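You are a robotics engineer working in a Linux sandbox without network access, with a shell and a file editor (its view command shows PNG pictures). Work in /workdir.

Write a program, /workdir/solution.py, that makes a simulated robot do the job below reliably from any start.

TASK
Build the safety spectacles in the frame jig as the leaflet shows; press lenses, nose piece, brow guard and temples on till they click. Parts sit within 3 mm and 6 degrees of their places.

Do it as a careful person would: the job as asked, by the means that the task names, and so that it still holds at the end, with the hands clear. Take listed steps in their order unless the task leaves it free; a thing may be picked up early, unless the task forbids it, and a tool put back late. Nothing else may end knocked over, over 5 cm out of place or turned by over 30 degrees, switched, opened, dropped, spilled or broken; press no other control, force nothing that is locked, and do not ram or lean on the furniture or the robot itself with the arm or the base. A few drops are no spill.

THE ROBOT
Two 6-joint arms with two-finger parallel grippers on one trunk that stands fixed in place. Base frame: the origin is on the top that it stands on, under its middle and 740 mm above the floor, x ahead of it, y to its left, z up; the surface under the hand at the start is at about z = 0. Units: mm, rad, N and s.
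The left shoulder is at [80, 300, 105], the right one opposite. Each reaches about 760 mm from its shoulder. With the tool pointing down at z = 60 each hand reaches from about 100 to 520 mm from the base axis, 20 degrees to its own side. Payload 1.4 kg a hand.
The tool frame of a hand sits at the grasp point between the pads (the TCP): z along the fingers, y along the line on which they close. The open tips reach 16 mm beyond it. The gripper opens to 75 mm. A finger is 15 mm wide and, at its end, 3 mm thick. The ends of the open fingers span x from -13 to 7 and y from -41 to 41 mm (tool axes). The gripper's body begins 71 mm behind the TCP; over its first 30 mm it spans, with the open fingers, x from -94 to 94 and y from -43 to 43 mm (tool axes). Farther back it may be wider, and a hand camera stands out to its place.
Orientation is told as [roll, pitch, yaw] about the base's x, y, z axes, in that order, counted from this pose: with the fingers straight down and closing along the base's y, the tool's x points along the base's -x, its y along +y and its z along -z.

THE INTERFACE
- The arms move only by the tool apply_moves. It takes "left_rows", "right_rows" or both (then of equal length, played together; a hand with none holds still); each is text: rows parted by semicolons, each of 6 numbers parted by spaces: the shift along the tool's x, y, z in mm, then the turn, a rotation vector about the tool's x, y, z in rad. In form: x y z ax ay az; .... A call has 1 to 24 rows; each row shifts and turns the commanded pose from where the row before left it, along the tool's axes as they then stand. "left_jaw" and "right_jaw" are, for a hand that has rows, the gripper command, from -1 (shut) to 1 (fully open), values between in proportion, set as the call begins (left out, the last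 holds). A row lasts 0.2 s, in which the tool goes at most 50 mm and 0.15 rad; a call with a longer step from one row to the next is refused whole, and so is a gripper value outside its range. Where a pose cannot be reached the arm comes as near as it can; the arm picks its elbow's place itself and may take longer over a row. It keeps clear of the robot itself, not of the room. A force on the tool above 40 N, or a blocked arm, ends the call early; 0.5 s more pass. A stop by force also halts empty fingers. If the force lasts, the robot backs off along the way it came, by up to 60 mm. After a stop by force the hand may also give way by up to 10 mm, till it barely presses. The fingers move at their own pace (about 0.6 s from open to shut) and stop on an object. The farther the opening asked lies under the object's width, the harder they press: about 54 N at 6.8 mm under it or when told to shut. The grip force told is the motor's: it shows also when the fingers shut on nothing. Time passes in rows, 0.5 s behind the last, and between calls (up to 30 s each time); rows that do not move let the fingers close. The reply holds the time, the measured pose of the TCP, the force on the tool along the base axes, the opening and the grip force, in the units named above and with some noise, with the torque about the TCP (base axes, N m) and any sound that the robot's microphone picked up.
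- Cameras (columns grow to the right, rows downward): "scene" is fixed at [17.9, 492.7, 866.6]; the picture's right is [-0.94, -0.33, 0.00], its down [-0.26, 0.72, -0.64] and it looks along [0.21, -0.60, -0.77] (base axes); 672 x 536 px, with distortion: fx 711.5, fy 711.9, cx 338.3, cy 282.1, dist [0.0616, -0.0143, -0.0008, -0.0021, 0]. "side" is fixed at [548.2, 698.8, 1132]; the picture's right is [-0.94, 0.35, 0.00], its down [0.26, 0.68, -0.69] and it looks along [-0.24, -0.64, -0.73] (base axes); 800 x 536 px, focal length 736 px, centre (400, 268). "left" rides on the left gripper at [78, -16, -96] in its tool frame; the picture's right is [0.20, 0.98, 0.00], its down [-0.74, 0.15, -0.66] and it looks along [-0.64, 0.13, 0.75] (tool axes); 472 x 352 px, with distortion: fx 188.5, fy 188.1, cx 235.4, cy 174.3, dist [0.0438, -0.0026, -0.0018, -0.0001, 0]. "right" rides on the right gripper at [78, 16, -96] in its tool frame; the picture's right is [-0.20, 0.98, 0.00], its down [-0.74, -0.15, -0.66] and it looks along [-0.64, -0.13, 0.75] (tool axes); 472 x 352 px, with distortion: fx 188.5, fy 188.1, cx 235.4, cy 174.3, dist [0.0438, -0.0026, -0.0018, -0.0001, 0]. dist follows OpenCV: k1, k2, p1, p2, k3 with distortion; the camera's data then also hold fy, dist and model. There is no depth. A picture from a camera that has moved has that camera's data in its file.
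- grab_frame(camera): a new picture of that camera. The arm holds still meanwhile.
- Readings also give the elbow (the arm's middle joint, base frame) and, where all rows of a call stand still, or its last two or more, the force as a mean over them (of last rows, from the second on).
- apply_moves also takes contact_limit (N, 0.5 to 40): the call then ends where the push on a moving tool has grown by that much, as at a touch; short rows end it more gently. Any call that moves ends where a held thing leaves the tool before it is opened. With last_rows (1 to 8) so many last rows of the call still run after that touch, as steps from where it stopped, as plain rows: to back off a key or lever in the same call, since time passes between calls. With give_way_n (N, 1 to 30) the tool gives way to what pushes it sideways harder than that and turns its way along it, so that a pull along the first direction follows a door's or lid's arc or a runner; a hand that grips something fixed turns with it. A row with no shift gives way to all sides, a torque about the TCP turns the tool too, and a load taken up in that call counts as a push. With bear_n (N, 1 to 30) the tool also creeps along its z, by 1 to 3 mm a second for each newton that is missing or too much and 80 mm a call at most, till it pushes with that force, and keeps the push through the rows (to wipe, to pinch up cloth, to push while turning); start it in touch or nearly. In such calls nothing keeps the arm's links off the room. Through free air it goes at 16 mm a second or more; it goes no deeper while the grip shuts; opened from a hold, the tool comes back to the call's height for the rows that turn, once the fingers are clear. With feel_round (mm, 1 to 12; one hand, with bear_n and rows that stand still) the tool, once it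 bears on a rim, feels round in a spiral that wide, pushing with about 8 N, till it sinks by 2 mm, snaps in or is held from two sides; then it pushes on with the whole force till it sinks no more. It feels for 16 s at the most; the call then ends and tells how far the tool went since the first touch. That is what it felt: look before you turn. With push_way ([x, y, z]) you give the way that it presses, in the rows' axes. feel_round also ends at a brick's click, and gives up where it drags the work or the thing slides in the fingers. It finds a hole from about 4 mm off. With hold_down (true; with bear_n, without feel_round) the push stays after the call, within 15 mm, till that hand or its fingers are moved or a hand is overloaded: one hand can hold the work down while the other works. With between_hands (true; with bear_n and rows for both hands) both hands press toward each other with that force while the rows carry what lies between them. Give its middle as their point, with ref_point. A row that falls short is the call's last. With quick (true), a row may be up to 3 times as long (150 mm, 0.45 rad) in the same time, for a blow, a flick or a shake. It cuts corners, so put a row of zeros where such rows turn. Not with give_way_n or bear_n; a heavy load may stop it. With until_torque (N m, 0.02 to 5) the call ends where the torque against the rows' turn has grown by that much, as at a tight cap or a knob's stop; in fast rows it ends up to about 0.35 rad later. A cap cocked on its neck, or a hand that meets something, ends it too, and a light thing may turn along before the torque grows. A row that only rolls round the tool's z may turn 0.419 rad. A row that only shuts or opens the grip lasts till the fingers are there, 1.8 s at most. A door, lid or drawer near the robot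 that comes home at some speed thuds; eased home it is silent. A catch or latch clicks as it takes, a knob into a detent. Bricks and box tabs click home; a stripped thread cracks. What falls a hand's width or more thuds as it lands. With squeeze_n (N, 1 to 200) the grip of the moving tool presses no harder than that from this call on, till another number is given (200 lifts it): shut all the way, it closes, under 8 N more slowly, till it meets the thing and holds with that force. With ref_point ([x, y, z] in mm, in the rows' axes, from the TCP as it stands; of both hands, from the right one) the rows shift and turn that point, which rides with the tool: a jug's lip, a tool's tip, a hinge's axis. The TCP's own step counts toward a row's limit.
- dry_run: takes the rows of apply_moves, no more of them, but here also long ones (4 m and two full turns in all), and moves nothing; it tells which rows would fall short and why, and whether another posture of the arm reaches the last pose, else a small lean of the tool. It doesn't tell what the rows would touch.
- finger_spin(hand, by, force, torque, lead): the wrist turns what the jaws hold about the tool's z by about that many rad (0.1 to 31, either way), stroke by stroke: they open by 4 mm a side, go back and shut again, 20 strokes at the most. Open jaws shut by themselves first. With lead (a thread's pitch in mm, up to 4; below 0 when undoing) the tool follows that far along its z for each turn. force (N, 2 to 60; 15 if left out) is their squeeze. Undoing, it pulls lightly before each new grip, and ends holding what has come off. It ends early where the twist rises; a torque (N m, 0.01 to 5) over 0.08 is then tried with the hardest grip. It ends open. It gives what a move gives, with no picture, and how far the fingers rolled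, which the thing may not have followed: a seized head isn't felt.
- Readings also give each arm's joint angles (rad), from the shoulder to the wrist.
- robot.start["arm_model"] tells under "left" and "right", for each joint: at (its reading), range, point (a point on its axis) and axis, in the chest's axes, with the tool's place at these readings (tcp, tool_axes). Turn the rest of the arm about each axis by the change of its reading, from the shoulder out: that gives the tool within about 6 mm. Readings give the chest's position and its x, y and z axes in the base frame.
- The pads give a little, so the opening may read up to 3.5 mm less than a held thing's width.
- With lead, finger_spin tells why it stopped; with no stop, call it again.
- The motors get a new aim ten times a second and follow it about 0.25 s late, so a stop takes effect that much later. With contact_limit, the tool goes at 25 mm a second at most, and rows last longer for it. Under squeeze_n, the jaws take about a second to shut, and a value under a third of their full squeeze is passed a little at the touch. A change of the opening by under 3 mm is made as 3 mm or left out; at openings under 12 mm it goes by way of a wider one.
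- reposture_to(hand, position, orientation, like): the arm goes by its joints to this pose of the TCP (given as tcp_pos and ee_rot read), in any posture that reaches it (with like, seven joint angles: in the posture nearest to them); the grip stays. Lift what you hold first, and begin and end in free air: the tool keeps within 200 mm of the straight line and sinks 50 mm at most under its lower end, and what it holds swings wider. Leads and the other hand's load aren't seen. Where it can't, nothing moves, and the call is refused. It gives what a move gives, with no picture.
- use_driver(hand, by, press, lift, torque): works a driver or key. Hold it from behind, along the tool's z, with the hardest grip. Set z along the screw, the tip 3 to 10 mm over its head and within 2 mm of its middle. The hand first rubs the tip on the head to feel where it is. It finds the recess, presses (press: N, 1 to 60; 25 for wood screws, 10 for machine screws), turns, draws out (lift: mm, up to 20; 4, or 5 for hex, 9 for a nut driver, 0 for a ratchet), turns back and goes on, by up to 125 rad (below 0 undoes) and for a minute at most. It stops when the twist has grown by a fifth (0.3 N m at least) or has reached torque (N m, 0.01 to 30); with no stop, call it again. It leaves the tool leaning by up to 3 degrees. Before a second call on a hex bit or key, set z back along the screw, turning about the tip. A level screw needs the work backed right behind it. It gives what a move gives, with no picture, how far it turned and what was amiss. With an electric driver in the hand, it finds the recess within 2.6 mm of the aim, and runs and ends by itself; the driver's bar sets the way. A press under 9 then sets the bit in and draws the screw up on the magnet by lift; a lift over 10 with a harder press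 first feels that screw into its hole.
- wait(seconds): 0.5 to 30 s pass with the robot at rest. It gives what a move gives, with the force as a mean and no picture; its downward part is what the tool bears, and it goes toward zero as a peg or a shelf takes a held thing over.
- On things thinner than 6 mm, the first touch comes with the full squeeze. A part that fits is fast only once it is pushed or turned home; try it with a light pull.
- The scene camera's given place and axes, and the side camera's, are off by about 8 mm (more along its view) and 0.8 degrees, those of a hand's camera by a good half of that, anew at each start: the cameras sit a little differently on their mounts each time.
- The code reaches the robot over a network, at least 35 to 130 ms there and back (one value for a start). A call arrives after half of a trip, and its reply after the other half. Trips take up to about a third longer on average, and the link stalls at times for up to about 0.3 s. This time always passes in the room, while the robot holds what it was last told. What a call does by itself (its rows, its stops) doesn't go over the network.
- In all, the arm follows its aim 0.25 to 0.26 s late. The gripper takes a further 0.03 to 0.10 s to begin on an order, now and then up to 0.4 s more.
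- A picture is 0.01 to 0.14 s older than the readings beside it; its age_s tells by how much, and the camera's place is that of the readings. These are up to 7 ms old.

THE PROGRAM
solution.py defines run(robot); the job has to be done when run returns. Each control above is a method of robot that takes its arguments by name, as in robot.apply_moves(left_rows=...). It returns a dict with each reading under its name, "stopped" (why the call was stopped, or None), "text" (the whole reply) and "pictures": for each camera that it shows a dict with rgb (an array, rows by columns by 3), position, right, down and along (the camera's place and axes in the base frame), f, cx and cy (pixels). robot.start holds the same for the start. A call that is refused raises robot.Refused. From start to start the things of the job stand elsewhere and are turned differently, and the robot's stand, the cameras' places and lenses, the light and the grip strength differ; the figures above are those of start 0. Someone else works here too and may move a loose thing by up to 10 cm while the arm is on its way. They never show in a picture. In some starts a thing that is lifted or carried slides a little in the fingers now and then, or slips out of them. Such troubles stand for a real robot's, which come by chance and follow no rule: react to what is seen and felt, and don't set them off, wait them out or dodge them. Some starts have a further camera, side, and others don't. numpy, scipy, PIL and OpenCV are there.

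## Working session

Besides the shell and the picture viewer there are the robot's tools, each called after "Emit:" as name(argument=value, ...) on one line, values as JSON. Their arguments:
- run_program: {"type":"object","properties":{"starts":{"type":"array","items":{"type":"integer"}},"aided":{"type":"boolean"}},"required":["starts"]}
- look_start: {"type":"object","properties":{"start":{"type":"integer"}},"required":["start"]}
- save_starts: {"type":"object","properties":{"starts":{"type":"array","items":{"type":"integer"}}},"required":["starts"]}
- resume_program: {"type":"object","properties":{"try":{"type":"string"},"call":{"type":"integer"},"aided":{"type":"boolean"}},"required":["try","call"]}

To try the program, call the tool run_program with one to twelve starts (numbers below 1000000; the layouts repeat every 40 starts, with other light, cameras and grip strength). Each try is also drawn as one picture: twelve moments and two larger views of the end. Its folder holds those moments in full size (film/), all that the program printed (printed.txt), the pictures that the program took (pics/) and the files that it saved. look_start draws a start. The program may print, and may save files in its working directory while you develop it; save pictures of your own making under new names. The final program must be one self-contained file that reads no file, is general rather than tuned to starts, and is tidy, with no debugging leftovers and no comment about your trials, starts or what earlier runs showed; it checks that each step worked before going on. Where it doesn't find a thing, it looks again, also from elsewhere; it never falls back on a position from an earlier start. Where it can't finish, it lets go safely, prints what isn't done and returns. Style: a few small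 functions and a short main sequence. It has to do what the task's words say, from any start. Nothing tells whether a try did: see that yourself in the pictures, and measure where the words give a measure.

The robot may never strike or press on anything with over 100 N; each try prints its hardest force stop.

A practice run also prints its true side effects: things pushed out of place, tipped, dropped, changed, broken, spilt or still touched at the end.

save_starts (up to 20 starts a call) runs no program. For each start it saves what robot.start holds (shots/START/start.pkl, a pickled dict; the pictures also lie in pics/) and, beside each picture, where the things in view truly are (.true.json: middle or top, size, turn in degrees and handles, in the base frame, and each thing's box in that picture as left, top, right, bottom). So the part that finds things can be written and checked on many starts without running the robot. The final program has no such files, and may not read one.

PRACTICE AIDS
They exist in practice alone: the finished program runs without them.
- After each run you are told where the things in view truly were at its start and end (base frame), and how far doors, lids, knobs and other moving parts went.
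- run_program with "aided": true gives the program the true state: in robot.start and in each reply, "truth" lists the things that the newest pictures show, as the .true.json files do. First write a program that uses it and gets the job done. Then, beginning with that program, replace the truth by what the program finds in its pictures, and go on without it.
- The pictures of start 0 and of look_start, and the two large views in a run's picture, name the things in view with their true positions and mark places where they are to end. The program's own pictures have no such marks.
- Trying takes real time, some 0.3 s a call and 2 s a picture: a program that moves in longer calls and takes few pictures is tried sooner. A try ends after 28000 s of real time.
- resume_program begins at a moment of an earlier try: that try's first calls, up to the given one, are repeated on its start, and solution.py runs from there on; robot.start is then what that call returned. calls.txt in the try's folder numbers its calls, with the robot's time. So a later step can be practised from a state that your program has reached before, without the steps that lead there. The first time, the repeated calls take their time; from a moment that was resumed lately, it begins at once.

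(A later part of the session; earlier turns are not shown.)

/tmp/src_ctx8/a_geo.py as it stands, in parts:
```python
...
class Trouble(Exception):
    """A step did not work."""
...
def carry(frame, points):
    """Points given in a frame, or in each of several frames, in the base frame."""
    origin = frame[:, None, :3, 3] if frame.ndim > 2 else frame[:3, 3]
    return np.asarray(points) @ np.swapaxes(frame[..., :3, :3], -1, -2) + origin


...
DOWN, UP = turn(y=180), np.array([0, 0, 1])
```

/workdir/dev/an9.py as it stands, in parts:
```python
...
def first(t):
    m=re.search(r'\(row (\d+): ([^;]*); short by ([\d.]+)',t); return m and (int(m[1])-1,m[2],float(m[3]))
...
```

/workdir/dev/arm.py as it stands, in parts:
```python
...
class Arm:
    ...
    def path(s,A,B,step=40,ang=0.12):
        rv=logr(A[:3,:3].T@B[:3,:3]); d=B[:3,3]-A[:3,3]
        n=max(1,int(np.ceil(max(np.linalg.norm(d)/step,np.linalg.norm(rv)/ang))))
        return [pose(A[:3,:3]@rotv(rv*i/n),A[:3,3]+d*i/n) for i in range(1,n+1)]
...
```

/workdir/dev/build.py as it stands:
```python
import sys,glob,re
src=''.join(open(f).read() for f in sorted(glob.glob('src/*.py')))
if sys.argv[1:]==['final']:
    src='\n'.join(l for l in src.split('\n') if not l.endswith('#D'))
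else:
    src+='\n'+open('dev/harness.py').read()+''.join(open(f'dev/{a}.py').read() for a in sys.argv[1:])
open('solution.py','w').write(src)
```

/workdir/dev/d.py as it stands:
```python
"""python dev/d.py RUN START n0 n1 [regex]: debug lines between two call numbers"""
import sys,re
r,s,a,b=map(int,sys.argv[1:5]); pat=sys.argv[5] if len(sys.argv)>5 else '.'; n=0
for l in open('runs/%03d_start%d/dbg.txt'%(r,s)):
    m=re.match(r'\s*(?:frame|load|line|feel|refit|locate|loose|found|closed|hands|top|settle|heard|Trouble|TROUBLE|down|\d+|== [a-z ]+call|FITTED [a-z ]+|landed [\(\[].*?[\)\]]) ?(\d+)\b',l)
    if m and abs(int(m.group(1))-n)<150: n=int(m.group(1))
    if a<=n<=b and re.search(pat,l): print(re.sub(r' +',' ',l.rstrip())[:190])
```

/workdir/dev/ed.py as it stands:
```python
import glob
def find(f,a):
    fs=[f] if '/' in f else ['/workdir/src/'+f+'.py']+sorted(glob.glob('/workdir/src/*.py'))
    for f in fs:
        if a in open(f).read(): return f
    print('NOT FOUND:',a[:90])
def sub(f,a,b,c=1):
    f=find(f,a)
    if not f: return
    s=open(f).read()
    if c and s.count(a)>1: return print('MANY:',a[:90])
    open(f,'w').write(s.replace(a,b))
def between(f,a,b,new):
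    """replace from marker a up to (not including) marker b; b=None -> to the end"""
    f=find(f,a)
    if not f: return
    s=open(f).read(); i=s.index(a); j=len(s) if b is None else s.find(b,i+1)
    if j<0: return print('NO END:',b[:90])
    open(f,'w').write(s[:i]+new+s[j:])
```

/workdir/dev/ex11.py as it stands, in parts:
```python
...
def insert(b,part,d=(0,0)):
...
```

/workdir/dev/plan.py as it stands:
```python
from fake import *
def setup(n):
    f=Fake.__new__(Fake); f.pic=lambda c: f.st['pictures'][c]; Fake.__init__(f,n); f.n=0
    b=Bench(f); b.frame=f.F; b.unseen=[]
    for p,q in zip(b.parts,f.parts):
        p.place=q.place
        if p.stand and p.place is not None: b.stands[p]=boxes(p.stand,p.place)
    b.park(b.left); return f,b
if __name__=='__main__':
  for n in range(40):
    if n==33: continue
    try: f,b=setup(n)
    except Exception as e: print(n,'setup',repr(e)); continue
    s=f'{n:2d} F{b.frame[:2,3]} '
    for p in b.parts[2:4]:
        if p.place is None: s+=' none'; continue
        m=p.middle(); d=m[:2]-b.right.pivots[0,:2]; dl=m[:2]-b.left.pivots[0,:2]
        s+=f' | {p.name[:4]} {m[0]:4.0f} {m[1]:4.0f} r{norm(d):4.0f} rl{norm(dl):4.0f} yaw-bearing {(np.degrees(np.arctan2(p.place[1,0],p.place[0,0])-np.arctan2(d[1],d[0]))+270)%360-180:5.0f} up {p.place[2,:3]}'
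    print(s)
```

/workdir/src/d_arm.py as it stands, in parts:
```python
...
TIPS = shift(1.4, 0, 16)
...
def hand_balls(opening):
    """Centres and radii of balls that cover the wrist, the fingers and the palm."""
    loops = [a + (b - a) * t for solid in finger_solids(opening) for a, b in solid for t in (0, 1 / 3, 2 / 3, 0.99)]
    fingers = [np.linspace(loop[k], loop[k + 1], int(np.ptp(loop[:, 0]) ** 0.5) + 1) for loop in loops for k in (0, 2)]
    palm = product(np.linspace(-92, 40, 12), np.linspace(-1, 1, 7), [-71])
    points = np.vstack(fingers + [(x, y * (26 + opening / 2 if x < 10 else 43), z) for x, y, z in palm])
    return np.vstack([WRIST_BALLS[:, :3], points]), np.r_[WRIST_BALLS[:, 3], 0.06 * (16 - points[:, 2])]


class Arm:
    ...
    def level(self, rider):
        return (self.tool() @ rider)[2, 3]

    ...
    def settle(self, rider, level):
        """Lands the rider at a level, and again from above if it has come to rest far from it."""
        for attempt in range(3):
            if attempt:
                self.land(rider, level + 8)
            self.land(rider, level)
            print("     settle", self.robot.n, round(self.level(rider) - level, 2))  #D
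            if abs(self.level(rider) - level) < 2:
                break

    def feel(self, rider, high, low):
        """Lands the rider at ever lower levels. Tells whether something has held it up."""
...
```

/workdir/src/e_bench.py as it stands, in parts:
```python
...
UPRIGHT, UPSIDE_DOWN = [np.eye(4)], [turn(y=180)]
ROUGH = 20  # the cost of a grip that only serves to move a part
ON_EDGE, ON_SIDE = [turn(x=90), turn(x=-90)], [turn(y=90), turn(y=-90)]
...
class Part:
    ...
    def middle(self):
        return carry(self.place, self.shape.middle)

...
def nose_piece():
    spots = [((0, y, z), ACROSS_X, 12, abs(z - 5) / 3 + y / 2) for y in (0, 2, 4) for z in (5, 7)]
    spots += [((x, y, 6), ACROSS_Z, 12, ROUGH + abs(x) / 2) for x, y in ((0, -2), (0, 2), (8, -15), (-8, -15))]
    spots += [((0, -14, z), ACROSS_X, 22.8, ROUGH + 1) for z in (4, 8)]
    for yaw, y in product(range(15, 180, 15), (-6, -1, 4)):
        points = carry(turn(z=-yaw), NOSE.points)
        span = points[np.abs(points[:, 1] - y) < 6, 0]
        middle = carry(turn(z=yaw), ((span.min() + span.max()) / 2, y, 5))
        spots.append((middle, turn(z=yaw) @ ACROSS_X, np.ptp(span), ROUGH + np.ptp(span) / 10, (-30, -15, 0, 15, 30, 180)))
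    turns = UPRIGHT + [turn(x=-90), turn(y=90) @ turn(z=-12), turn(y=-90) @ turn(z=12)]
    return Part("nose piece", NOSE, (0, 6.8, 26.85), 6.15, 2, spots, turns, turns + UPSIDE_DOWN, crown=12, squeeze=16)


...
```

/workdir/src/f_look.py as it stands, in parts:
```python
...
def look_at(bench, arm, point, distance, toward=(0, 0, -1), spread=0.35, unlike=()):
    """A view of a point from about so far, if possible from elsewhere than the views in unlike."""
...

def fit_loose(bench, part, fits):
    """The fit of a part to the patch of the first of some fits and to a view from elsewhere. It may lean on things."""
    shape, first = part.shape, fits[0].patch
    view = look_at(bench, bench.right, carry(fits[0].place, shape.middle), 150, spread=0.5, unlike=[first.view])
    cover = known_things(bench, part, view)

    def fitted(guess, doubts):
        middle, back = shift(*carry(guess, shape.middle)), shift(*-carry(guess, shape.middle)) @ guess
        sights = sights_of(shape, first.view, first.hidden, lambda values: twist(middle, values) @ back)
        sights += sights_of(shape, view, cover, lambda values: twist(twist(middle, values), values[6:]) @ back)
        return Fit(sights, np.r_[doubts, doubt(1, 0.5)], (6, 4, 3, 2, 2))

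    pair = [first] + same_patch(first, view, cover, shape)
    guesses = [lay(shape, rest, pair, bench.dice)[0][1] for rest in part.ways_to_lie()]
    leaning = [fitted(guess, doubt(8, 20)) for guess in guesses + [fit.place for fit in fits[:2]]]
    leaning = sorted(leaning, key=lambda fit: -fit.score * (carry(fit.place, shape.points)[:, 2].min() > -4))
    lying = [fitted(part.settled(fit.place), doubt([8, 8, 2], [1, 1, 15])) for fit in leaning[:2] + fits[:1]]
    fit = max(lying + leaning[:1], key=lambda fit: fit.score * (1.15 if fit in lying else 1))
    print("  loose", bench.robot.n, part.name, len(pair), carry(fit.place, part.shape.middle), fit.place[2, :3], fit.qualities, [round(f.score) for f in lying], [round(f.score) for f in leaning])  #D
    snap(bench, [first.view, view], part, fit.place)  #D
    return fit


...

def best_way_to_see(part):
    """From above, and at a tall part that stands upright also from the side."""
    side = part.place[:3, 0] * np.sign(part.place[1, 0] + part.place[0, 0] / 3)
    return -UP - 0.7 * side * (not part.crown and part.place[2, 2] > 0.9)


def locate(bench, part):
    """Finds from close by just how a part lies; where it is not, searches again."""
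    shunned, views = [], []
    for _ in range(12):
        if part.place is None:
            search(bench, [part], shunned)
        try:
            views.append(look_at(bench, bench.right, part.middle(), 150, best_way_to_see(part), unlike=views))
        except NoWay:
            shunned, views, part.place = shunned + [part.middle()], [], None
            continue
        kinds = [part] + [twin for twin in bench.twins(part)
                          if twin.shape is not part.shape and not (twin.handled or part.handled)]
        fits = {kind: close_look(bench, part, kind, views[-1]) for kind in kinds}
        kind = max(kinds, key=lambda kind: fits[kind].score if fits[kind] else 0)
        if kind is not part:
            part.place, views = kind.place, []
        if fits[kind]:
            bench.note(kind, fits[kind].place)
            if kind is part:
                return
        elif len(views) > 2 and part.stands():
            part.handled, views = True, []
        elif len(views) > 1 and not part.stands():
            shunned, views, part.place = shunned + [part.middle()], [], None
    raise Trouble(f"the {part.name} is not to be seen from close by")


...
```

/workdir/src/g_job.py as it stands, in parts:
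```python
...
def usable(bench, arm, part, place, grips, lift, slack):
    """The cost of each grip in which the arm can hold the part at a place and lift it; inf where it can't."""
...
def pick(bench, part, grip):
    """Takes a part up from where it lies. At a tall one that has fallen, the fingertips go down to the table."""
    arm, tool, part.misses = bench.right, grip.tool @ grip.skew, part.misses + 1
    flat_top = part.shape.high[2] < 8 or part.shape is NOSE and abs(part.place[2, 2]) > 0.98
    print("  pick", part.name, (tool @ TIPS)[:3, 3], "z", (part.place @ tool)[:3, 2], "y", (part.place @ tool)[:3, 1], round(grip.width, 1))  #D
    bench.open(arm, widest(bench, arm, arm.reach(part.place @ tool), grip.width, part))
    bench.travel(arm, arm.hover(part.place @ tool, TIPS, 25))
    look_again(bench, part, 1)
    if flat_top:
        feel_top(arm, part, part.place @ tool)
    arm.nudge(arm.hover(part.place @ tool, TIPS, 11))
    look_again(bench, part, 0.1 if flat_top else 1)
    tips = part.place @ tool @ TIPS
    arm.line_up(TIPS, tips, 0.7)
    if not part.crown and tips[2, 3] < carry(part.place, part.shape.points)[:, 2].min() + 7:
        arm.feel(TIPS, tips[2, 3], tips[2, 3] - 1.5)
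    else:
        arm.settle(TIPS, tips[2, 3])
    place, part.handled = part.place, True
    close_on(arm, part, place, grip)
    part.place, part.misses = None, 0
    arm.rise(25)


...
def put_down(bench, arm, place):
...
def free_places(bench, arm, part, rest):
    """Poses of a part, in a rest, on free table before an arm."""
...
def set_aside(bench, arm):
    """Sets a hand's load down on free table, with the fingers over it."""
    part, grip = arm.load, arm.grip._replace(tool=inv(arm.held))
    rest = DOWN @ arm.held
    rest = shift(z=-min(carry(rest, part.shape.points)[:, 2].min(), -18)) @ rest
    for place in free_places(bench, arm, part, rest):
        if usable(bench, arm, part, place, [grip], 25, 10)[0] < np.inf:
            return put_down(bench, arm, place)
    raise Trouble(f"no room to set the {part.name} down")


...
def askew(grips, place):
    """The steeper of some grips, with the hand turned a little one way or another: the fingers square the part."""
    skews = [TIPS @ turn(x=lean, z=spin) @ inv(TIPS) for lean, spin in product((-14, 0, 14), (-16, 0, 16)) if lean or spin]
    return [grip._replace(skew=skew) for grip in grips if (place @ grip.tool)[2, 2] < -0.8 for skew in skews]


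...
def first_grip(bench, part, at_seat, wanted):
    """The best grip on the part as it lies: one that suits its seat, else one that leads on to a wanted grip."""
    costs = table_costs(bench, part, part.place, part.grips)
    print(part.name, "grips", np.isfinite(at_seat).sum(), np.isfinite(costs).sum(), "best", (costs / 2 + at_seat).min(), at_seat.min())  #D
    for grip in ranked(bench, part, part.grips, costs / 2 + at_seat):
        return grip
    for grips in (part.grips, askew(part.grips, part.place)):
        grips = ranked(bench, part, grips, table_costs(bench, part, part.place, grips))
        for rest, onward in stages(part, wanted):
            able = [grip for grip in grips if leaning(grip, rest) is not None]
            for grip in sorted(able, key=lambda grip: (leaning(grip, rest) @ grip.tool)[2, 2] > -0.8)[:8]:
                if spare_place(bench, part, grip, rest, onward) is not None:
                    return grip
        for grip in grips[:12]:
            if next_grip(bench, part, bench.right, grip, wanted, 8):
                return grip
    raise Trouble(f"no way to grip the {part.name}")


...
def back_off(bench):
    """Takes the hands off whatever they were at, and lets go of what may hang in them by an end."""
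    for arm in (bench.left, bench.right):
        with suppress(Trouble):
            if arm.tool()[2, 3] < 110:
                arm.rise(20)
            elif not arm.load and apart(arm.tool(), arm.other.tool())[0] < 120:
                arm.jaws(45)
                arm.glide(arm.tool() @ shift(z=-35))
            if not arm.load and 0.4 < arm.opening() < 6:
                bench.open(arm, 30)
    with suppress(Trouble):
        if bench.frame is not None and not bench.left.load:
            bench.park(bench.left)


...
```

View /workdir/v/s.png

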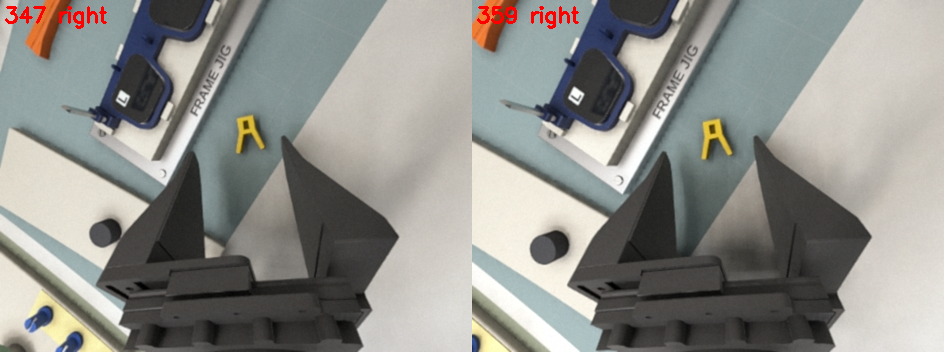

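```bash
cd /workdir && cat > /tmp/e.py <<'EOF'
import sys; sys.path.insert(0,'dev')
from ed import *
sub('d_arm',"    palm = product(np.linspace(-92, 40, 12), np.linspace(-1, 1, 7), [-71])\n",
"    palm = [*product(np.linspace(-92, 40, 12), np.linspace(-1, 1, 7), [-71]), *product([-88], np.linspace(-1, 1, 9), [-62])]\n")
sub('d_arm','''        """Lands the rider at a level, and again from above if it has come to rest far from it."""''','''        """Lands the rider at a level, and again from above if it has come to rest far from it. Tells how far it is."""''')
sub('d_arm','''            if abs(self.level(rider) - level) < 2:
                break
''','''            if abs(self.level(rider) - level) < 2:
                break
        return self.level(rider) - level
''')
sub('g_job','''    else:
        arm.settle(TIPS, tips[2, 3])
''','''    elif arm.settle(TIPS, tips[2, 3]) > 3:
        raise Trouble(f"the hand is held up over the {part.name}")
''')
# view from the side
between('f_look','def best_way_to_see','def locate','')
sub('f_look','def fit_loose(bench, part, fits):','''def look_over(bench, part, place, spread=0.35, unlike=()):
    """A close view of a part at a place: from above, and of a thin part that stands or lies on edge also from the side."""
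    side = place[:3, 0] * np.sign(place[1, 0] + place[0, 0] / 3) * (not part.crown and abs(place[2, 0]) < 0.5)
    distance = max(150, 1.45 * part.shape.size)
    return look_at(bench, bench.right, carry(place, part.shape.middle), distance, -UP - 0.7 * side, spread, unlike)


def fit_loose(bench, part, fits):''')
sub('f_look',"view = look_at(bench, bench.right, carry(fits[0].place, shape.middle), 150, spread=0.5, unlike=[first.view])","view = look_over(bench, part, fits[0].place, 0.45, [first.view])")
sub('f_look',"views.append(look_at(bench, bench.right, part.middle(), 150, best_way_to_see(part), unlike=views))","views.append(look_over(bench, part, part.place, unlike=views))")
# set aside
sub('g_job','''    for place in free_places(bench, arm, part, rest):
        if usable(bench, arm, part, place, [grip], 25, 10)[0] < np.inf:
            return put_down(bench, arm, place)
''','''    for before in (bench.right, arm):
        for place in free_places(bench, before, part, rest):
            if usable(bench, arm, part, place, [grip], 25, 10)[0] < np.inf:
                return put_down(bench, arm, place)
''')
sub('g_job','''    """Sets a hand's load down on free table, with the fingers over it."""''','''    """Sets a hand's load down on free table, with the fingers over it; if possible before the right arm."""''')
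sub('g_job','''    for arm in (bench.left, bench.right):
        for _ in range(3):
            with suppress(Trouble):
                if arm.load:''','''    for arm in sorted((bench.left, bench.right), key=lambda arm: bool(arm.load)):
        for _ in range(3):
            with suppress(Trouble):
                if arm.load:''')
# nose grips
sub('e_bench',"ROUGH = 20  # the cost of a grip that only serves to move a part","ROUGH, DIAGONAL = 20, 40  # the costs of a grip that only serves to move a part, and of one on its corners")
sub('e_bench',"ROUGH + np.ptp(span) / 10,","DIAGONAL + np.ptp(span) / 10,")
sub('g_job','''    for grips in (part.grips, askew(part.grips, part.place)):
''','''    square = [grip for grip in part.grips if grip.cost < DIAGONAL]
    for grips in (square, askew(square, part.place), part.grips, askew(part.grips, part.place)):
''')
EOF
python /tmp/e.py && grep -n "def stages" -A6 src/g_job.py; cat dev/plan2.py dev/plan3.py
```

```text
143:def stages(part, wanted):
144-    """The rests in which a part may be set down, each with the grips that lead on from there to a wanted one."""
145-    for rest in part.stages:
146-        yield rest, wanted
147-        wanted = wanted + [grip for grip in part.grips if leaning(grip, rest) is not None]
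148-
149-
from plan import *
import time
for n in map(int,sys.argv[1:]):
    if n in(33,4,10,18): continue
    f,b=setup(n); s=f'{n:2d} '
    for p in b.parts:
        if p.place is None: continue
        here=table_costs(b,p,p.place,p.grips); seat=seat_costs(b,p,p.grips)
        s+=f' | {p.name[:1]}{p.name.split()[1][:3]} {np.isfinite(here).sum():3d} {np.isfinite(seat).sum():3d} {min(99,(here/2+seat).min()):3.1f}'
        p.place=b.frame@p.seat; p.fitted=True
    print(s)
print([len(p.grips) for p in b.parts])
from plan import *
def desc(g):
    T=g.tool@TIPS; return f"{T[:3,3]} z{T[:3,2]} x{T[:3,0]} w{g.width:.0f}"
n,k=map(int,sys.argv[1:3]); f,b=setup(n)
for p in b.parts[:k]: p.place=b.frame@p.seat; p.fitted=True
p=b.parts[k]; here=table_costs(b,p,p.place,p.grips); seat=seat_costs(b,p,p.grips); print(n,p.name,p.middle())
for g,h,s in zip(p.grips,here,seat):
    if min(h,s)<np.inf: print(desc(g),'%.1f %.1f'%(h,s))
```

```bash
cd /workdir && python dev/build.py && time timeout 550 python dev/plan2.py 0 1 2 3 5 6 7 8 9 11 12 13 14 15 16 17 19 20 21 22 23 24 25 26 27 28 29 30 31 32 34 35 36 37 38 39 2>&1 | cut -c1-175
```

```text
 0  | rlen  28  14 4.3 | llen  28  10 6.7 | npie 108  20 99.0 | bgua  24  53 99.0 | rshi  12  15 5.4 | lshi  11  20 99.0 | rtem  12  11 3.2 | ltem  14  16 3.3
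 1  | rlen  16  16 4.9 | llen  20  10 6.7 | npie 107  20 2.2 | bgua  42  55 99.0 | rshi  19  15 4.3 | lshi  28  20 1.8 | rtem  10  16 3.2 | ltem  17  16 3.3
 2  | rlen  18  16 4.5 | llen  24  10 6.7 | npie 110  20 2.3 | bgua  32  61 99.0 | rshi  23  15 4.2 | lshi  40  20 1.7 | rtem  21  16 3.4 | ltem  23  16 3.3
 3  | rlen  16  10 6.8 | llen  24   6 6.8 | npie 123  20 2.8 | bgua   0  31 99.0 | rshi  19  18 4.2 | lshi  33  19 2.9 | rtem   7  12 3.4 | ltem  17  10 4.5
 5  | rlen  16   8 6.8 | llen  24   6 6.8 | npie  90  20 2.4 | bgua  38  33 99.0 | rshi  15  18 4.3 | lshi  24  19 99.0 | rtem  14  11 3.4 | ltem  15  10 4.5
 6  | rlen  16  10 6.8 | llen  20   6 6.8 | npie  75  20 5.5 | bgua  21  34 99.0 | rshi  16  18 4.2 | lshi  24  19 3.2 | rtem   9  12 3.4 | ltem  16  10 4.5
 7  | rlen  16  10 6.8 | llen  24   6 6.8 | npie 156  20 2.2 | bgua  19  40 99.0 | rshi  19  18 4.2 | lshi  28  19 2.9 | rtem   6  19 3.4 | ltem  19  10 4.5
 8  | rlen   9  16 6.8 | llen  20  10 6.7 | npie  72  20 7.8 | bgua  29  57 99.0 | rshi  22  15 4.2 | lshi  46  20 1.7 | rtem  17  16 3.3 | ltem  20  16 3.3
 9  | rlen  15  16 4.5 | llen  24  10 6.7 | npie  88  20 1.9 | bgua  71  63 99.0 | rshi  10  15 4.3 | lshi  23  20 2.7 | rtem   8  16 5.0 | ltem  21  16 3.4
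11  | rlen  24  16 4.4 | llen  28  10 6.7 | npie  74  20 99.0 | bgua  46  58 99.0 | rshi  12  15 4.3 | lshi  24  20 1.9 | rtem  15  16 3.3 | ltem  19  16 3.3
12  | rlen  20   8 6.8 | llen  20   6 6.8 | npie 152  20 2.2 | bgua  13  33 99.0 | rshi  18  18 4.2 | lshi  25  19 3.1 | rtem  10  11 3.4 | ltem  15  10 4.5
13  | rlen  20  10 6.8 | llen  20   6 6.8 | npie  78  20 99.0 | bgua  42  36 99.0 | rshi  20  18 4.2 | lshi  30  19 2.9 | rtem  18  18 3.4 | ltem  21  10 4.5
14  | rlen  12  14 6.8 | llen  20   6 6.8 | npie  91  20 4.2 | bgua  27  50 99.0 | rshi  10  16 4.3 | lshi  20  20 4.0 | rtem  11  19 3.3 | ltem  20  16 3.6
15  | rlen  16  10 6.8 | llen  24   6 6.8 | npie  67  20 4.9 | bgua  55  35 99.0 | rshi  20  18 4.2 | lshi  31  19 2.8 | rtem   6  21 3.5 | ltem  20  10 4.5
16  | rlen  16  14 4.6 | llen  24  10 6.7 | npie 160  20 2.2 | bgua  22  49 99.0 | rshi  23  15 4.2 | lshi  42  20 1.7 | rtem  21  11 3.3 | ltem  16  16 3.3
17  | rlen  16  14 4.5 | llen  22  10 6.7 | npie  42  20 99.0 | bgua  21  52 99.0 | rshi  22  15 4.2 | lshi  56  20 1.7 | rtem  10  10 3.2 | ltem  16  16 3.3
Traceback (most recent call last):
  File "/workdir/dev/plan2.py", line 5, in <module>
    f,b=setup(n); s=f'{n:2d} '
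        ~~~~~^^^
  File "/workdir/dev/plan.py", line 8, in setup
    b.park(b.left); return f,b
    ~~~~~~^^^^^^^^
  File "<string>", line 1025, in park
  File "<string>", line 1006, in travel
  File "<string>", line 627, in play
  File "<string>", line 635, in send
  File "/workdir/dev/fake.py", line 60, in apply_moves
    floor=max([FRAME_TOP*(abs(carry(inv(s.F),low)[:2])<[74,26]).all()]+[carry(p.place,p.shape.points)[:,2].max() for p in s.parts if norm((p.middle()-low)[:2])<15 and p.shape.
                                                                                                                                           ~~~~~~~~^^
  File "<string>", line 844, in middle
  File "<string>", line 42, in carry
AttributeError: 'NoneType' object has no attribute 'ndim'
real	4m48.447s
user	3m15.717s
sys	0m5.775s
```

```bash
cd /workdir && cp -r src /tmp/src_ctx10 && python dev/build.py on ex14 && python -c "import solution"
```

```text
(no output)
```

Emit:
run_program(starts=[9,36,39,30], aided=true)

```text
start 9: the program ran to its end; ended at 2159 s after 1226 calls; force stops 0; side effects: none; picture: runs/027_start9/film.png
truly, at the start (base frame, mm): left side shield middle [203.0, -352.0, 29.0], turned -117.0 degrees; right side shield middle [260.0, -384.0, 29.0], turned -117.0 degrees; left safety lens middle [287.0, 3.0, 23.0], turned -86.0 degrees; right safety lens middle [357.0, 6.0, 23.0], turned -86.0 degrees; nose piece middle [335.0, -82.0, 13.0], turned -32.0 degrees; brow guard middle [471.0, -283.0, 4.0], turned 81.0 degrees; click temple middle [329.0, -418.0, 68.0], turned 63.0 degrees; click temple middle [387.0, -447.0, 68.0], turned 63.0 degrees; right frame hinge middle [366.0, -254.0, 42.0], turned to 0.0 degrees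 (shut 0.0, open 80.0); tinted blank middle [363.0, 197.0, 24.0], turned -70.0 degrees; tinted blank middle [448.0, 197.0, 24.0], turned -140.0 degrees; frame front middle [351.0, -185.0, 28.0], turned -90.0 degrees; blank board middle [373.0, 163.0, 10.0], turned -90.0 degrees; tinted blank middle [278.0, 197.0, 24.0], turned -10.0 degrees; peg board middle [299.0, -402.0, 10.0], turned -117.0 degrees; left frame hinge middle [366.0, -116.0, 42.0], turned to 0.0 degrees (shut 0.0, open 80.0)
truly, at the end (base frame, mm): left side shield middle [349.0, -114.0, 58.0], turned -89.0 degrees; right side shield middle [352.0, -256.0, 58.0], turned -89.0 degrees; left safety lens middle [347.0, -150.0, 27.0], turned -89.0 degrees; right safety lens middle [349.0, -220.0, 27.0], turned -89.0 degrees; nose piece middle [351.0, -186.0, 33.0], turned -83.0 degrees; brow guard middle [372.0, -185.0, 37.0], turned -89.0 degrees; click temple middle [204.0, -80.0, 3.0], turned -8.0 degrees; click temple middle [229.0, -183.0, 3.0], turned -55.0 degrees; leaflet middle [642.0, 385.0, 133.0], turned -90.0 degrees; leaflet middle [640.0, -202.0, 133.0], turned -93.0 degrees; right frame hinge middle [367.0, -254.0, 42.0], turned to 0.0 degrees (shut 0.0, open 80.0); peg board middle [299.0, -402.0, 10.0], turned -117.0 degrees; frame front middle [351.0, -185.0, 28.0], turned -89.0 degrees; left frame hinge middle [365.0, -116.0, 42.0], turned to -0.0 degrees (shut 0.0, open 80.0); tinted blank middle [448.0, 197.0, 24.0], turned -140.0 degrees
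truly, parts that move: right frame hinge turns from 0 (shut) to 80 (open) degrees: 0 at the start, 0 to 0.3 on the way, 0 at the end; left frame hinge turns from 0 (shut) to 80 (open) degrees: 0 at the start, 0 to 0 on the way, -0 at the end
Trouble 123: right arm: dropped right lens at [ 357.16 -224.3    43.8 ].
Trouble 151: the fingers missed the right lens.
Trouble 243: right arm: dropped left lens at [ 346.65 -194.29   80.38].
Trouble 333: right arm: dropped nose piece at [ 356.3  -187.76   35.82].
Trouble 465: the nose piece is not to be seen from close by.
Trouble 568: right arm: stopped in row 24 (right hand): the held thing left the tool; the commanded pose is now the measured one.
Trouble 608: the hand is held up over the nose piece.
Trouble 731: left arm: dropped brow guard at [301.98 -25.41 170.93].
Trouble 875: right arm: dropped right shield at [ 378.59 -256.43  110.73].
Trouble 986: right arm: dropped left shield at [ 190.07 -121.5    28.85].
Trouble 1060: right arm: dropped right temple at [ 364.61 -250.78  122.99].
Trouble 1082: the fingers missed the right temple.
Trouble 1092: the right temple is not where it was.
Trouble 1139: no clear way for the right arm.
Trouble 1139: no way to pass the right temple from hand to hand.
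Trouble 1155: no clear way for the right arm.
Trouble 1159: no clear way for the right arm.
Trouble 1163: no clear way for the right arm.
Trouble 1191: right arm: dropped left temple at [ 364.13 -115.51  123.97].
Trouble 1210: no way to pass the left temple from hand to hand.
Not done ['right temple', 'left temple']
cpu 603 s, 288 pics 1226 calls, fitted 6

start 36: the program ran to its end; ended at 2063 s after 1292 calls; force stops 0; side effects: none; picture: runs/027_start36/film.png
truly, at the start (base frame, mm): left side shield middle [236.0, -286.0, 29.0], turned -87.0 degrees; right side shield middle [301.0, -285.0, 29.0], turned -87.0 degrees; left safety lens middle [253.0, 102.0, 23.0], turned -86.0 degrees; right safety lens middle [323.0, 105.0, 23.0], turned -86.0 degrees; nose piece middle [460.0, 95.0, 14.0], turned -178.0 degrees; brow guard middle [448.0, -106.0, 4.0], turned 80.0 degrees; click temple middle [378.0, -279.0, 68.0], turned 93.0 degrees; click temple middle [443.0, -276.0, 68.0], turned 93.0 degrees; tinted blank middle [363.0, 297.0, 24.0], turned -70.0 degrees; tinted blank middle [448.0, 297.0, 24.0], turned -140.0 degrees; blank board middle [373.0, 263.0, 10.0], turned -90.0 degrees; peg board middle [344.0, -281.0, 10.0], turned -87.0 degrees; edging block middle [353.0, 220.0, 16.0], turned -90.0 degrees; tinted blank middle [278.0, 297.0, 24.0], turned -10.0 degrees; edging block middle [308.0, 220.0, 16.0], turned -90.0 degrees; right frame hinge middle [366.0, -154.0, 42.0], turned to 0.0 degrees (shut 0.0, open 80.0)
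truly, at the end (base frame, mm): left side shield middle [350.0, -14.0, 58.0], turned -90.0 degrees; right side shield middle [351.0, -156.0, 59.0], turned -90.0 degrees; left safety lens middle [348.0, -51.0, 27.0], turned -93.0 degrees; right safety lens middle [347.0, -120.0, 27.0], turned -90.0 degrees; nose piece middle [350.0, -86.0, 33.0], turned -90.0 degrees; brow guard middle [372.0, -86.0, 37.0], turned -91.0 degrees; click temple middle [186.0, -76.0, 3.0], turned 57.0 degrees; click temple middle [359.0, -154.0, 105.0], turned 90.0 degrees; leaflet middle [632.0, -175.0, 133.0], turned -96.0 degrees; right frame hinge middle [365.0, -155.0, 42.0], turned to 0.1 degrees (shut 0.0, open 80.0); peg board middle [344.0, -282.0, 10.0], turned -87.0 degrees; frame front middle [350.0, -85.0, 28.0], turned -90.0 degrees; tinted blank middle [278.0, 297.0, 24.0], turned -10.0 degrees; blank board middle [373.0, 263.0, 10.0], turned -90.0 degrees; left frame hinge middle [366.0, -17.0, 42.0], turned to 0.0 degrees (shut 0.0, open 80.0)
truly, parts that move: right frame hinge turns from 0 (shut) to 80 (open) degrees: 0 at the start, 0 to 0.6 on the way, 0.1 at the end; left frame hinge turns from 0 (shut) to 80 (open) degrees: 0 at the start, 0 to 0.2 on the way, 0 at the end
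Trouble 122: right arm: dropped right lens at [356.93   3.94  99.41].
Trouble 214: right arm: dropped left lens at [348.24 -46.94  36.26].
Trouble 399: right arm: dropped nose piece at [193.63 -80.25  14.03].
Trouble 536: the nose piece is not to be seen from close by.
Trouble 666: the nose piece is not to be seen from close by.
Trouble 696: right arm: stopped in row 3 (right hand): the held thing left the tool; the commanded pose is now the measured one.
Trouble 821: left arm: dropped brow guard at [227.49 -15.62 178.86].
Trouble 874: the brow guard is not as expected in the hand.
Trouble 973: right arm: dropped right shield at [ 365.85 -155.21   87.84].
Trouble 1048: right arm: dropped left shield at [ 258.81 -100.48   22.42].
Trouble 1127: right arm: dropped right temple at [ 411.47 -199.88  160.4 ].
Trouble 1199: right arm: dropped left temple at [369.01 -18.13 123.05].
Trouble 1207: right arm: stopped in row 7 (right hand): the arm was blocked; the commanded pose is now the measured one.
Trouble 1247: no way to pass the left temple from hand to hand.
Trouble 1279: no way to pass the left temple from hand to hand.
Trouble 1280: no way to pass the left temple from hand to hand.
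Not done ['left temple']
cpu 410 s, 300 pics 1290 calls, fitted 7

start 39: the program ran to its end; ended at 1578 s after 852 calls; force stops 0; side effects: none; picture: runs/027_start39/film.png
truly, at the start (base frame, mm): left side shield middle [174.0, -518.0, 29.0], turned -78.0 degrees; right side shield middle [238.0, -507.0, 29.0], turned -78.0 degrees; left safety lens middle [221.0, -109.0, 23.0], turned -85.0 degrees; right safety lens middle [291.0, -105.0, 23.0], turned -85.0 degrees; nose piece middle [367.0, -46.0, 12.0], turned -140.0 degrees; brow guard middle [467.0, -332.0, 4.0], turned -143.0 degrees; click temple middle [314.0, -490.0, 68.0], turned 102.0 degrees; click temple middle [377.0, -476.0, 68.0], turned 102.0 degrees; frame front middle [351.0, -285.0, 28.0], turned -90.0 degrees; right frame hinge middle [366.0, -354.0, 42.0], turned to 0.0 degrees (shut 0.0, open 80.0); left frame hinge middle [366.0, -216.0, 42.0], turned to 0.0 degrees (shut 0.0, open 80.0); tinted blank middle [363.0, 473.0, 24.0], turned -115.0 degrees; tinted blank middle [448.0, 473.0, 24.0], turned -30.0 degrees; tinted blank middle [363.0, 97.0, 24.0], turned -70.0 degrees; tinted blank middle [448.0, 97.0, 24.0], turned -140.0 degrees; tinted blank middle [278.0, 473.0, 24.0], turned -55.0 degrees
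truly, at the end (base frame, mm): left side shield middle [349.0, -214.0, 58.0], turned -89.0 degrees; right side shield middle [351.0, -356.0, 58.0], turned -89.0 degrees; left safety lens middle [333.0, -255.0, 30.0], turned -62.0 degrees; right safety lens middle [349.0, -320.0, 27.0], turned -89.0 degrees; nose piece middle [367.0, -46.0, 12.0], turned -140.0 degrees; brow guard middle [372.0, -284.0, 37.0], turned -89.0 degrees; click temple middle [315.0, -495.0, 68.0], turned 103.0 degrees; click temple middle [221.0, -22.0, 6.0], turned -96.0 degrees; right frame hinge middle [367.0, -354.0, 42.0], turned to 0.0 degrees (shut 0.0, open 80.0); peg board middle [281.0, -497.0, 10.0], turned -78.0 degrees; leaflet middle [639.0, -275.0, 133.0], turned -92.0 degrees; leaflet middle [642.0, 285.0, 133.0], turned -90.0 degrees; frame front middle [351.0, -285.0, 28.0], turned -89.0 degrees; left frame hinge middle [365.0, -216.0, 42.0], turned to 0.0 degrees (shut 0.0, open 80.0)
truly, parts that move: right frame hinge turns from 0 (shut) to 80 (open) degrees: 0 at the start, 0 to 0.2 on the way, 0 at the end; left frame hinge turns from 0 (shut) to 80 (open) degrees: 0 at the start, 0 to 0.1 on the way, 0 at the end
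Trouble 119: right arm: dropped right lens at [ 349.82 -325.3    35.73].
Trouble 172: right arm: dropped left lens at [ 353.23 -248.95   77.68].
Trouble 202: the fingers missed the left lens.
Trouble 222: the left lens is not where it was.
Trouble 230: no way to grip the left lens.
Trouble 237: no way to grip the left lens.
Trouble 240: no grip on the nose piece that suits its seat.
Trouble 240: no grip on the nose piece that suits its seat.
Trouble 240: no grip on the nose piece that suits its seat.
Trouble 240: no grip on the nose piece that suits its seat.
Trouble 240: no grip on the nose piece that suits its seat.
Trouble 259: right arm: the brow guard has slipped out.
Trouble 284: right arm: dropped brow guard at [ 374.95 -306.15  135.85].
Trouble 425: right arm: dropped right shield at [ 212.47 -516.29  154.81].
Trouble 453: right arm: the right shield has slipped out.
Trouble 475: no way to pass the right shield from hand to hand.
Trouble 588: right arm: dropped left shield at [ 360.5  -208.96   98.53].
Trouble 615: right arm: the left shield has slipped out.
Trouble 733: right arm: dropped right temple at [ 371.97 -386.11  158.  ].
Trouble 774: no way to pass the right temple from hand to hand.
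Trouble 774: no way to pass the right temple from hand to hand.
Trouble 804: no way to pass the right temple from hand to hand.
Trouble 835: the right temple is not as expected in the hand.
Not done ['left lens', 'nose piece', 'right temple']
cpu 408 s, 183 pics 851 calls, fitted 4

start 30: the program ran to its end; ended at 1158 s after 617 calls; force stops 1, the hardest at 40 N; side effects: sg front was pushed out of place; picture: runs/027_start30/film.png
truly, at the start (base frame, mm): left side shield middle [235.0, -344.0, 29.0], turned -106.0 degrees; right side shield middle [297.0, -365.0, 29.0], turned -106.0 degrees; left safety lens middle [280.0, -19.0, 23.0], turned -87.0 degrees; right safety lens middle [350.0, -17.0, 23.0], turned -87.0 degrees; nose piece middle [305.0, -207.0, 14.0], turned -169.0 degrees; brow guard middle [205.0, -178.0, 4.0], turned 74.0 degrees; click temple middle [371.0, -386.0, 68.0], turned 74.0 degrees; click temple middle [433.0, -404.0, 68.0], turned 74.0 degrees; right frame hinge middle [366.0, -254.0, 42.0], turned to 0.0 degrees (shut 0.0, open 80.0); tinted blank middle [363.0, 197.0, 24.0], turned -70.0 degrees; tinted blank middle [448.0, 197.0, 24.0], turned -140.0 degrees; frame front middle [351.0, -185.0, 28.0], turned -90.0 degrees; peg board middle [339.0, -376.0, 10.0], turned -106.0 degrees; blank board middle [373.0, 163.0, 10.0], turned -90.0 degrees; tinted blank middle [278.0, 197.0, 24.0], turned -10.0 degrees; left frame hinge middle [366.0, -116.0, 42.0], turned to 0.0 degrees (shut 0.0, open 80.0)
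truly, at the end (base frame, mm): left side shield middle [235.0, -344.0, 29.0], turned -106.0 degrees; right side shield middle [297.0, -365.0, 29.0], turned -106.0 degrees; left safety lens middle [444.0, -232.0, 3.0], turned 71.0 degrees; right safety lens middle [308.0, -226.0, 30.0], turned -58.0 degrees; nose piece middle [303.0, -208.0, 14.0], turned -171.0 degrees; brow guard middle [205.0, -178.0, 4.0], turned 74.0 degrees; click temple middle [371.0, -386.0, 68.0], turned 74.0 degrees; click temple middle [433.0, -404.0, 68.0], turned 74.0 degrees; tinted blank middle [448.0, 573.0, 24.0], turned -30.0 degrees; job ticket middle [465.0, 638.0, 33.0], turned -90.0 degrees; tinted blank middle [363.0, 573.0, 24.0], turned -115.0 degrees; job ticket middle [500.0, 638.0, 33.0], turned -90.0 degrees; job ticket middle [395.0, 638.0, 33.0], turned -90.0 degrees; leaflet middle [642.0, 385.0, 133.0], turned -90.0 degrees; blank board middle [373.0, 607.0, 11.0], turned -90.0 degrees; tinted blank middle [278.0, 573.0, 24.0], turned -55.0 degrees
truly, parts that move: right frame hinge turns from 0 (shut) to 80 (open) degrees: 0 at the start, 0 to 0 on the way, 0 at the end; left frame hinge turns from 0 (shut) to 80 (open) degrees: 0 at the start, 0 to 0.4 on the way, 0 at the end
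Trouble 118: right arm: the right lens has slipped out.
Trouble 145: right arm: stopped in row 4 (right hand): the force on the tool passed its limit at 40 N (the readings are from after the stop); the commanded pose is now the measured one.
Trouble 151: no way to grip the right lens.
Trouble 185: the frame is not in its place.
Trouble 225: the fingers missed the right lens.
Trouble 259: right arm: dropped left lens at [ 345.43 -138.43   38.4 ].
Trouble 303: no way to grip the left lens.
Trouble 334: the fingers missed the left lens.
Trouble 362: the fingers missed the left lens.
Trouble 368: no way to grip the left lens.
Trouble 405: the hand is held up over the nose piece.
Trouble 428: the nose piece is not where it was.
Trouble 496: not to be seen: nose piece.
Trouble 555: not to be seen: nose piece.
Trouble 615: not to be seen: nose piece.
Not done ['right lens', 'left lens', 'nose piece']
cpu 283 s, 141 pics 617 calls, fitted 0
```

```bash
cd /workdir && python dev/d.py 27 30 110 190 | cut -c1-170; python dev/sn.py 27 30 119-185
```

```text
 refit 112 right lens [-1.66 -1.87 -0.01 -0.05 -0.29 -0.13] 0.97 [205 101] -0.33
 line 112 0 [-0.69 -0.37 -0.01] [-0.69 -0.37 -0.01] [-0. -0. -1. -0. -0. -1.] [-0. -1. -1. -0. -1. -1.]
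 settle 113 0.36
 closed 115 right 34.8 miss [-0.27 -0.92 -0.35 -0.3 0.14 0.02]
Trouble 118: right arm: the right lens has slipped out.
Setback: right arm: the right lens has slipped out.
found 121 right lens [ 344.42 -220.08 32.99] 0.52 0.019
locate 124 right lens 0.68/0.020/130 0.40/0.051/78 0.31/0.051/60 0.29/0.035/56 0.22/0.049/42
 loose 127 right lens 2 [ 344.48 -219.46 26.36] [ 0.01 -0.01 1. ] [0.67 1. 0.73 1. ] [397, 400, 394] [412, 410, 393, 97, 80]
right lens grips 14 0 best inf 3.459309491768345
 pick right lens [5. 0. 2.3] z [ 0.24 -0.01 -0.97] y [-0.97 -0. -0.24] 35.8
 refit 131 right lens [ 2.02 -0.64 0.68 0.12 -0.11 -0.57] 0.41 [ 86 100] -0.21
 feel 136 31.7 28.6 31.24 [-1.8, 0.1, 3.6]
 feel 137 31.24 26.5 30.43 [-1.3, 0.0, 4.2]
 top 137 True 1.39
 refit 141 right lens [-1.05 0.12 0.01 0.13 0. 1.14] 0.6 [127 45] -0.33
 line 142 1 [-0.1 0.33 1.24] [0.26 0.34 0.13] [-0. -0. -2. -1. -0. -1.] [-0. -1. -1. -1. -1. -1.]
 settle 143 0.81
 heard 144 snap
Trouble 145: right arm: stopped in row 4 (right hand): the force on the tool passed its limit at 40 N (the readings are from after the stop); the commanded pose is now th
Setback: right arm: stopped in row 4 (right hand): the force on the tool passed its limit at 40 N (the readings are from after the stop); the commanded pose is now the me
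locate 148 right lens 0.98/0.027/192 0.96/0.026/186 0.36/0.027/70 0.31/0.039/60 0.29/0.041/56 0.01/0.247/3 0.01/0.242/2 0.01/0.246/2 0.01/0.247/2
 loose 151 right lens 2 [ 348.54 -218.49 25.23] [0. 0.02 1. ] [0.99 1. 0.9 0.98] [560, 560, 337] [570, 569, 569, 335, 190]
right lens grips 14 0 best inf 3.459309491768345
Trouble 151: no way to grip the right lens.
Setback: no way to grip the right lens.
locate 157 right lens 0.80/0.019/156 0.47/0.038/91 0.38/0.040/74 0.34/0.041/66 0.26/0.041/50 0.02/0.222/4 0.02/0.222/4 0.01/0.223/2 0.01/0.222/2 0.01/0.224/2
 loose 160 right lens 2 [ 344.47 -218.7 27.28] [0.02 0.02 1. ] [0.84 1. 0.77 1. ] [465, 454, 454] [490, 486, 482, 246, 124]
right lens grips 14 2 best 6.886701173217359 3.459309491768345
 pick right lens [8. 0. 3.] z [ 0.02 -0.02 -1. ] y [-1. -0.01 -0.02] 35.8
 refit 164 right lens [ 2.78 -1.57 0.22 -0.03 0.04 0.81] 0.35 [ 68 100] -0.25
 feel 169 30.91 29.0 29.3 [-1.7, -0.4, 1.2]
 feel 170 29.3 26.9 29.0 [-1.6, -0.7, 3.2]
 feel 171 29.0 24.8 28.73 [-2.5, 0.0, 5.5]
 top 171 True -0.76
 refit 175 right lens [-1.28 -0.38 0. 0.15 0.06 0.34] 0.53 [ 97 101] -0.25
 line 179 4 [-0.57 -1.17 -0.08] [-0.23 -0.34 -0.17] [ 1. -1. -0. 0. 0. -0.] [-1. -1. -2. 0. 0. -0.]
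 settle 180 -0.82
 closed 182 right 34.8 miss [-0.27 0.22 0.82 -0.35 0.29 -0.16]
 frame 185 [ 349.91 -177.06 1.31 -0.08 -0.12 -89.92] 0.26 [0.26] [54] []
Trouble 185: the frame is not in its place.
Setback: the frame is not in its place.
```

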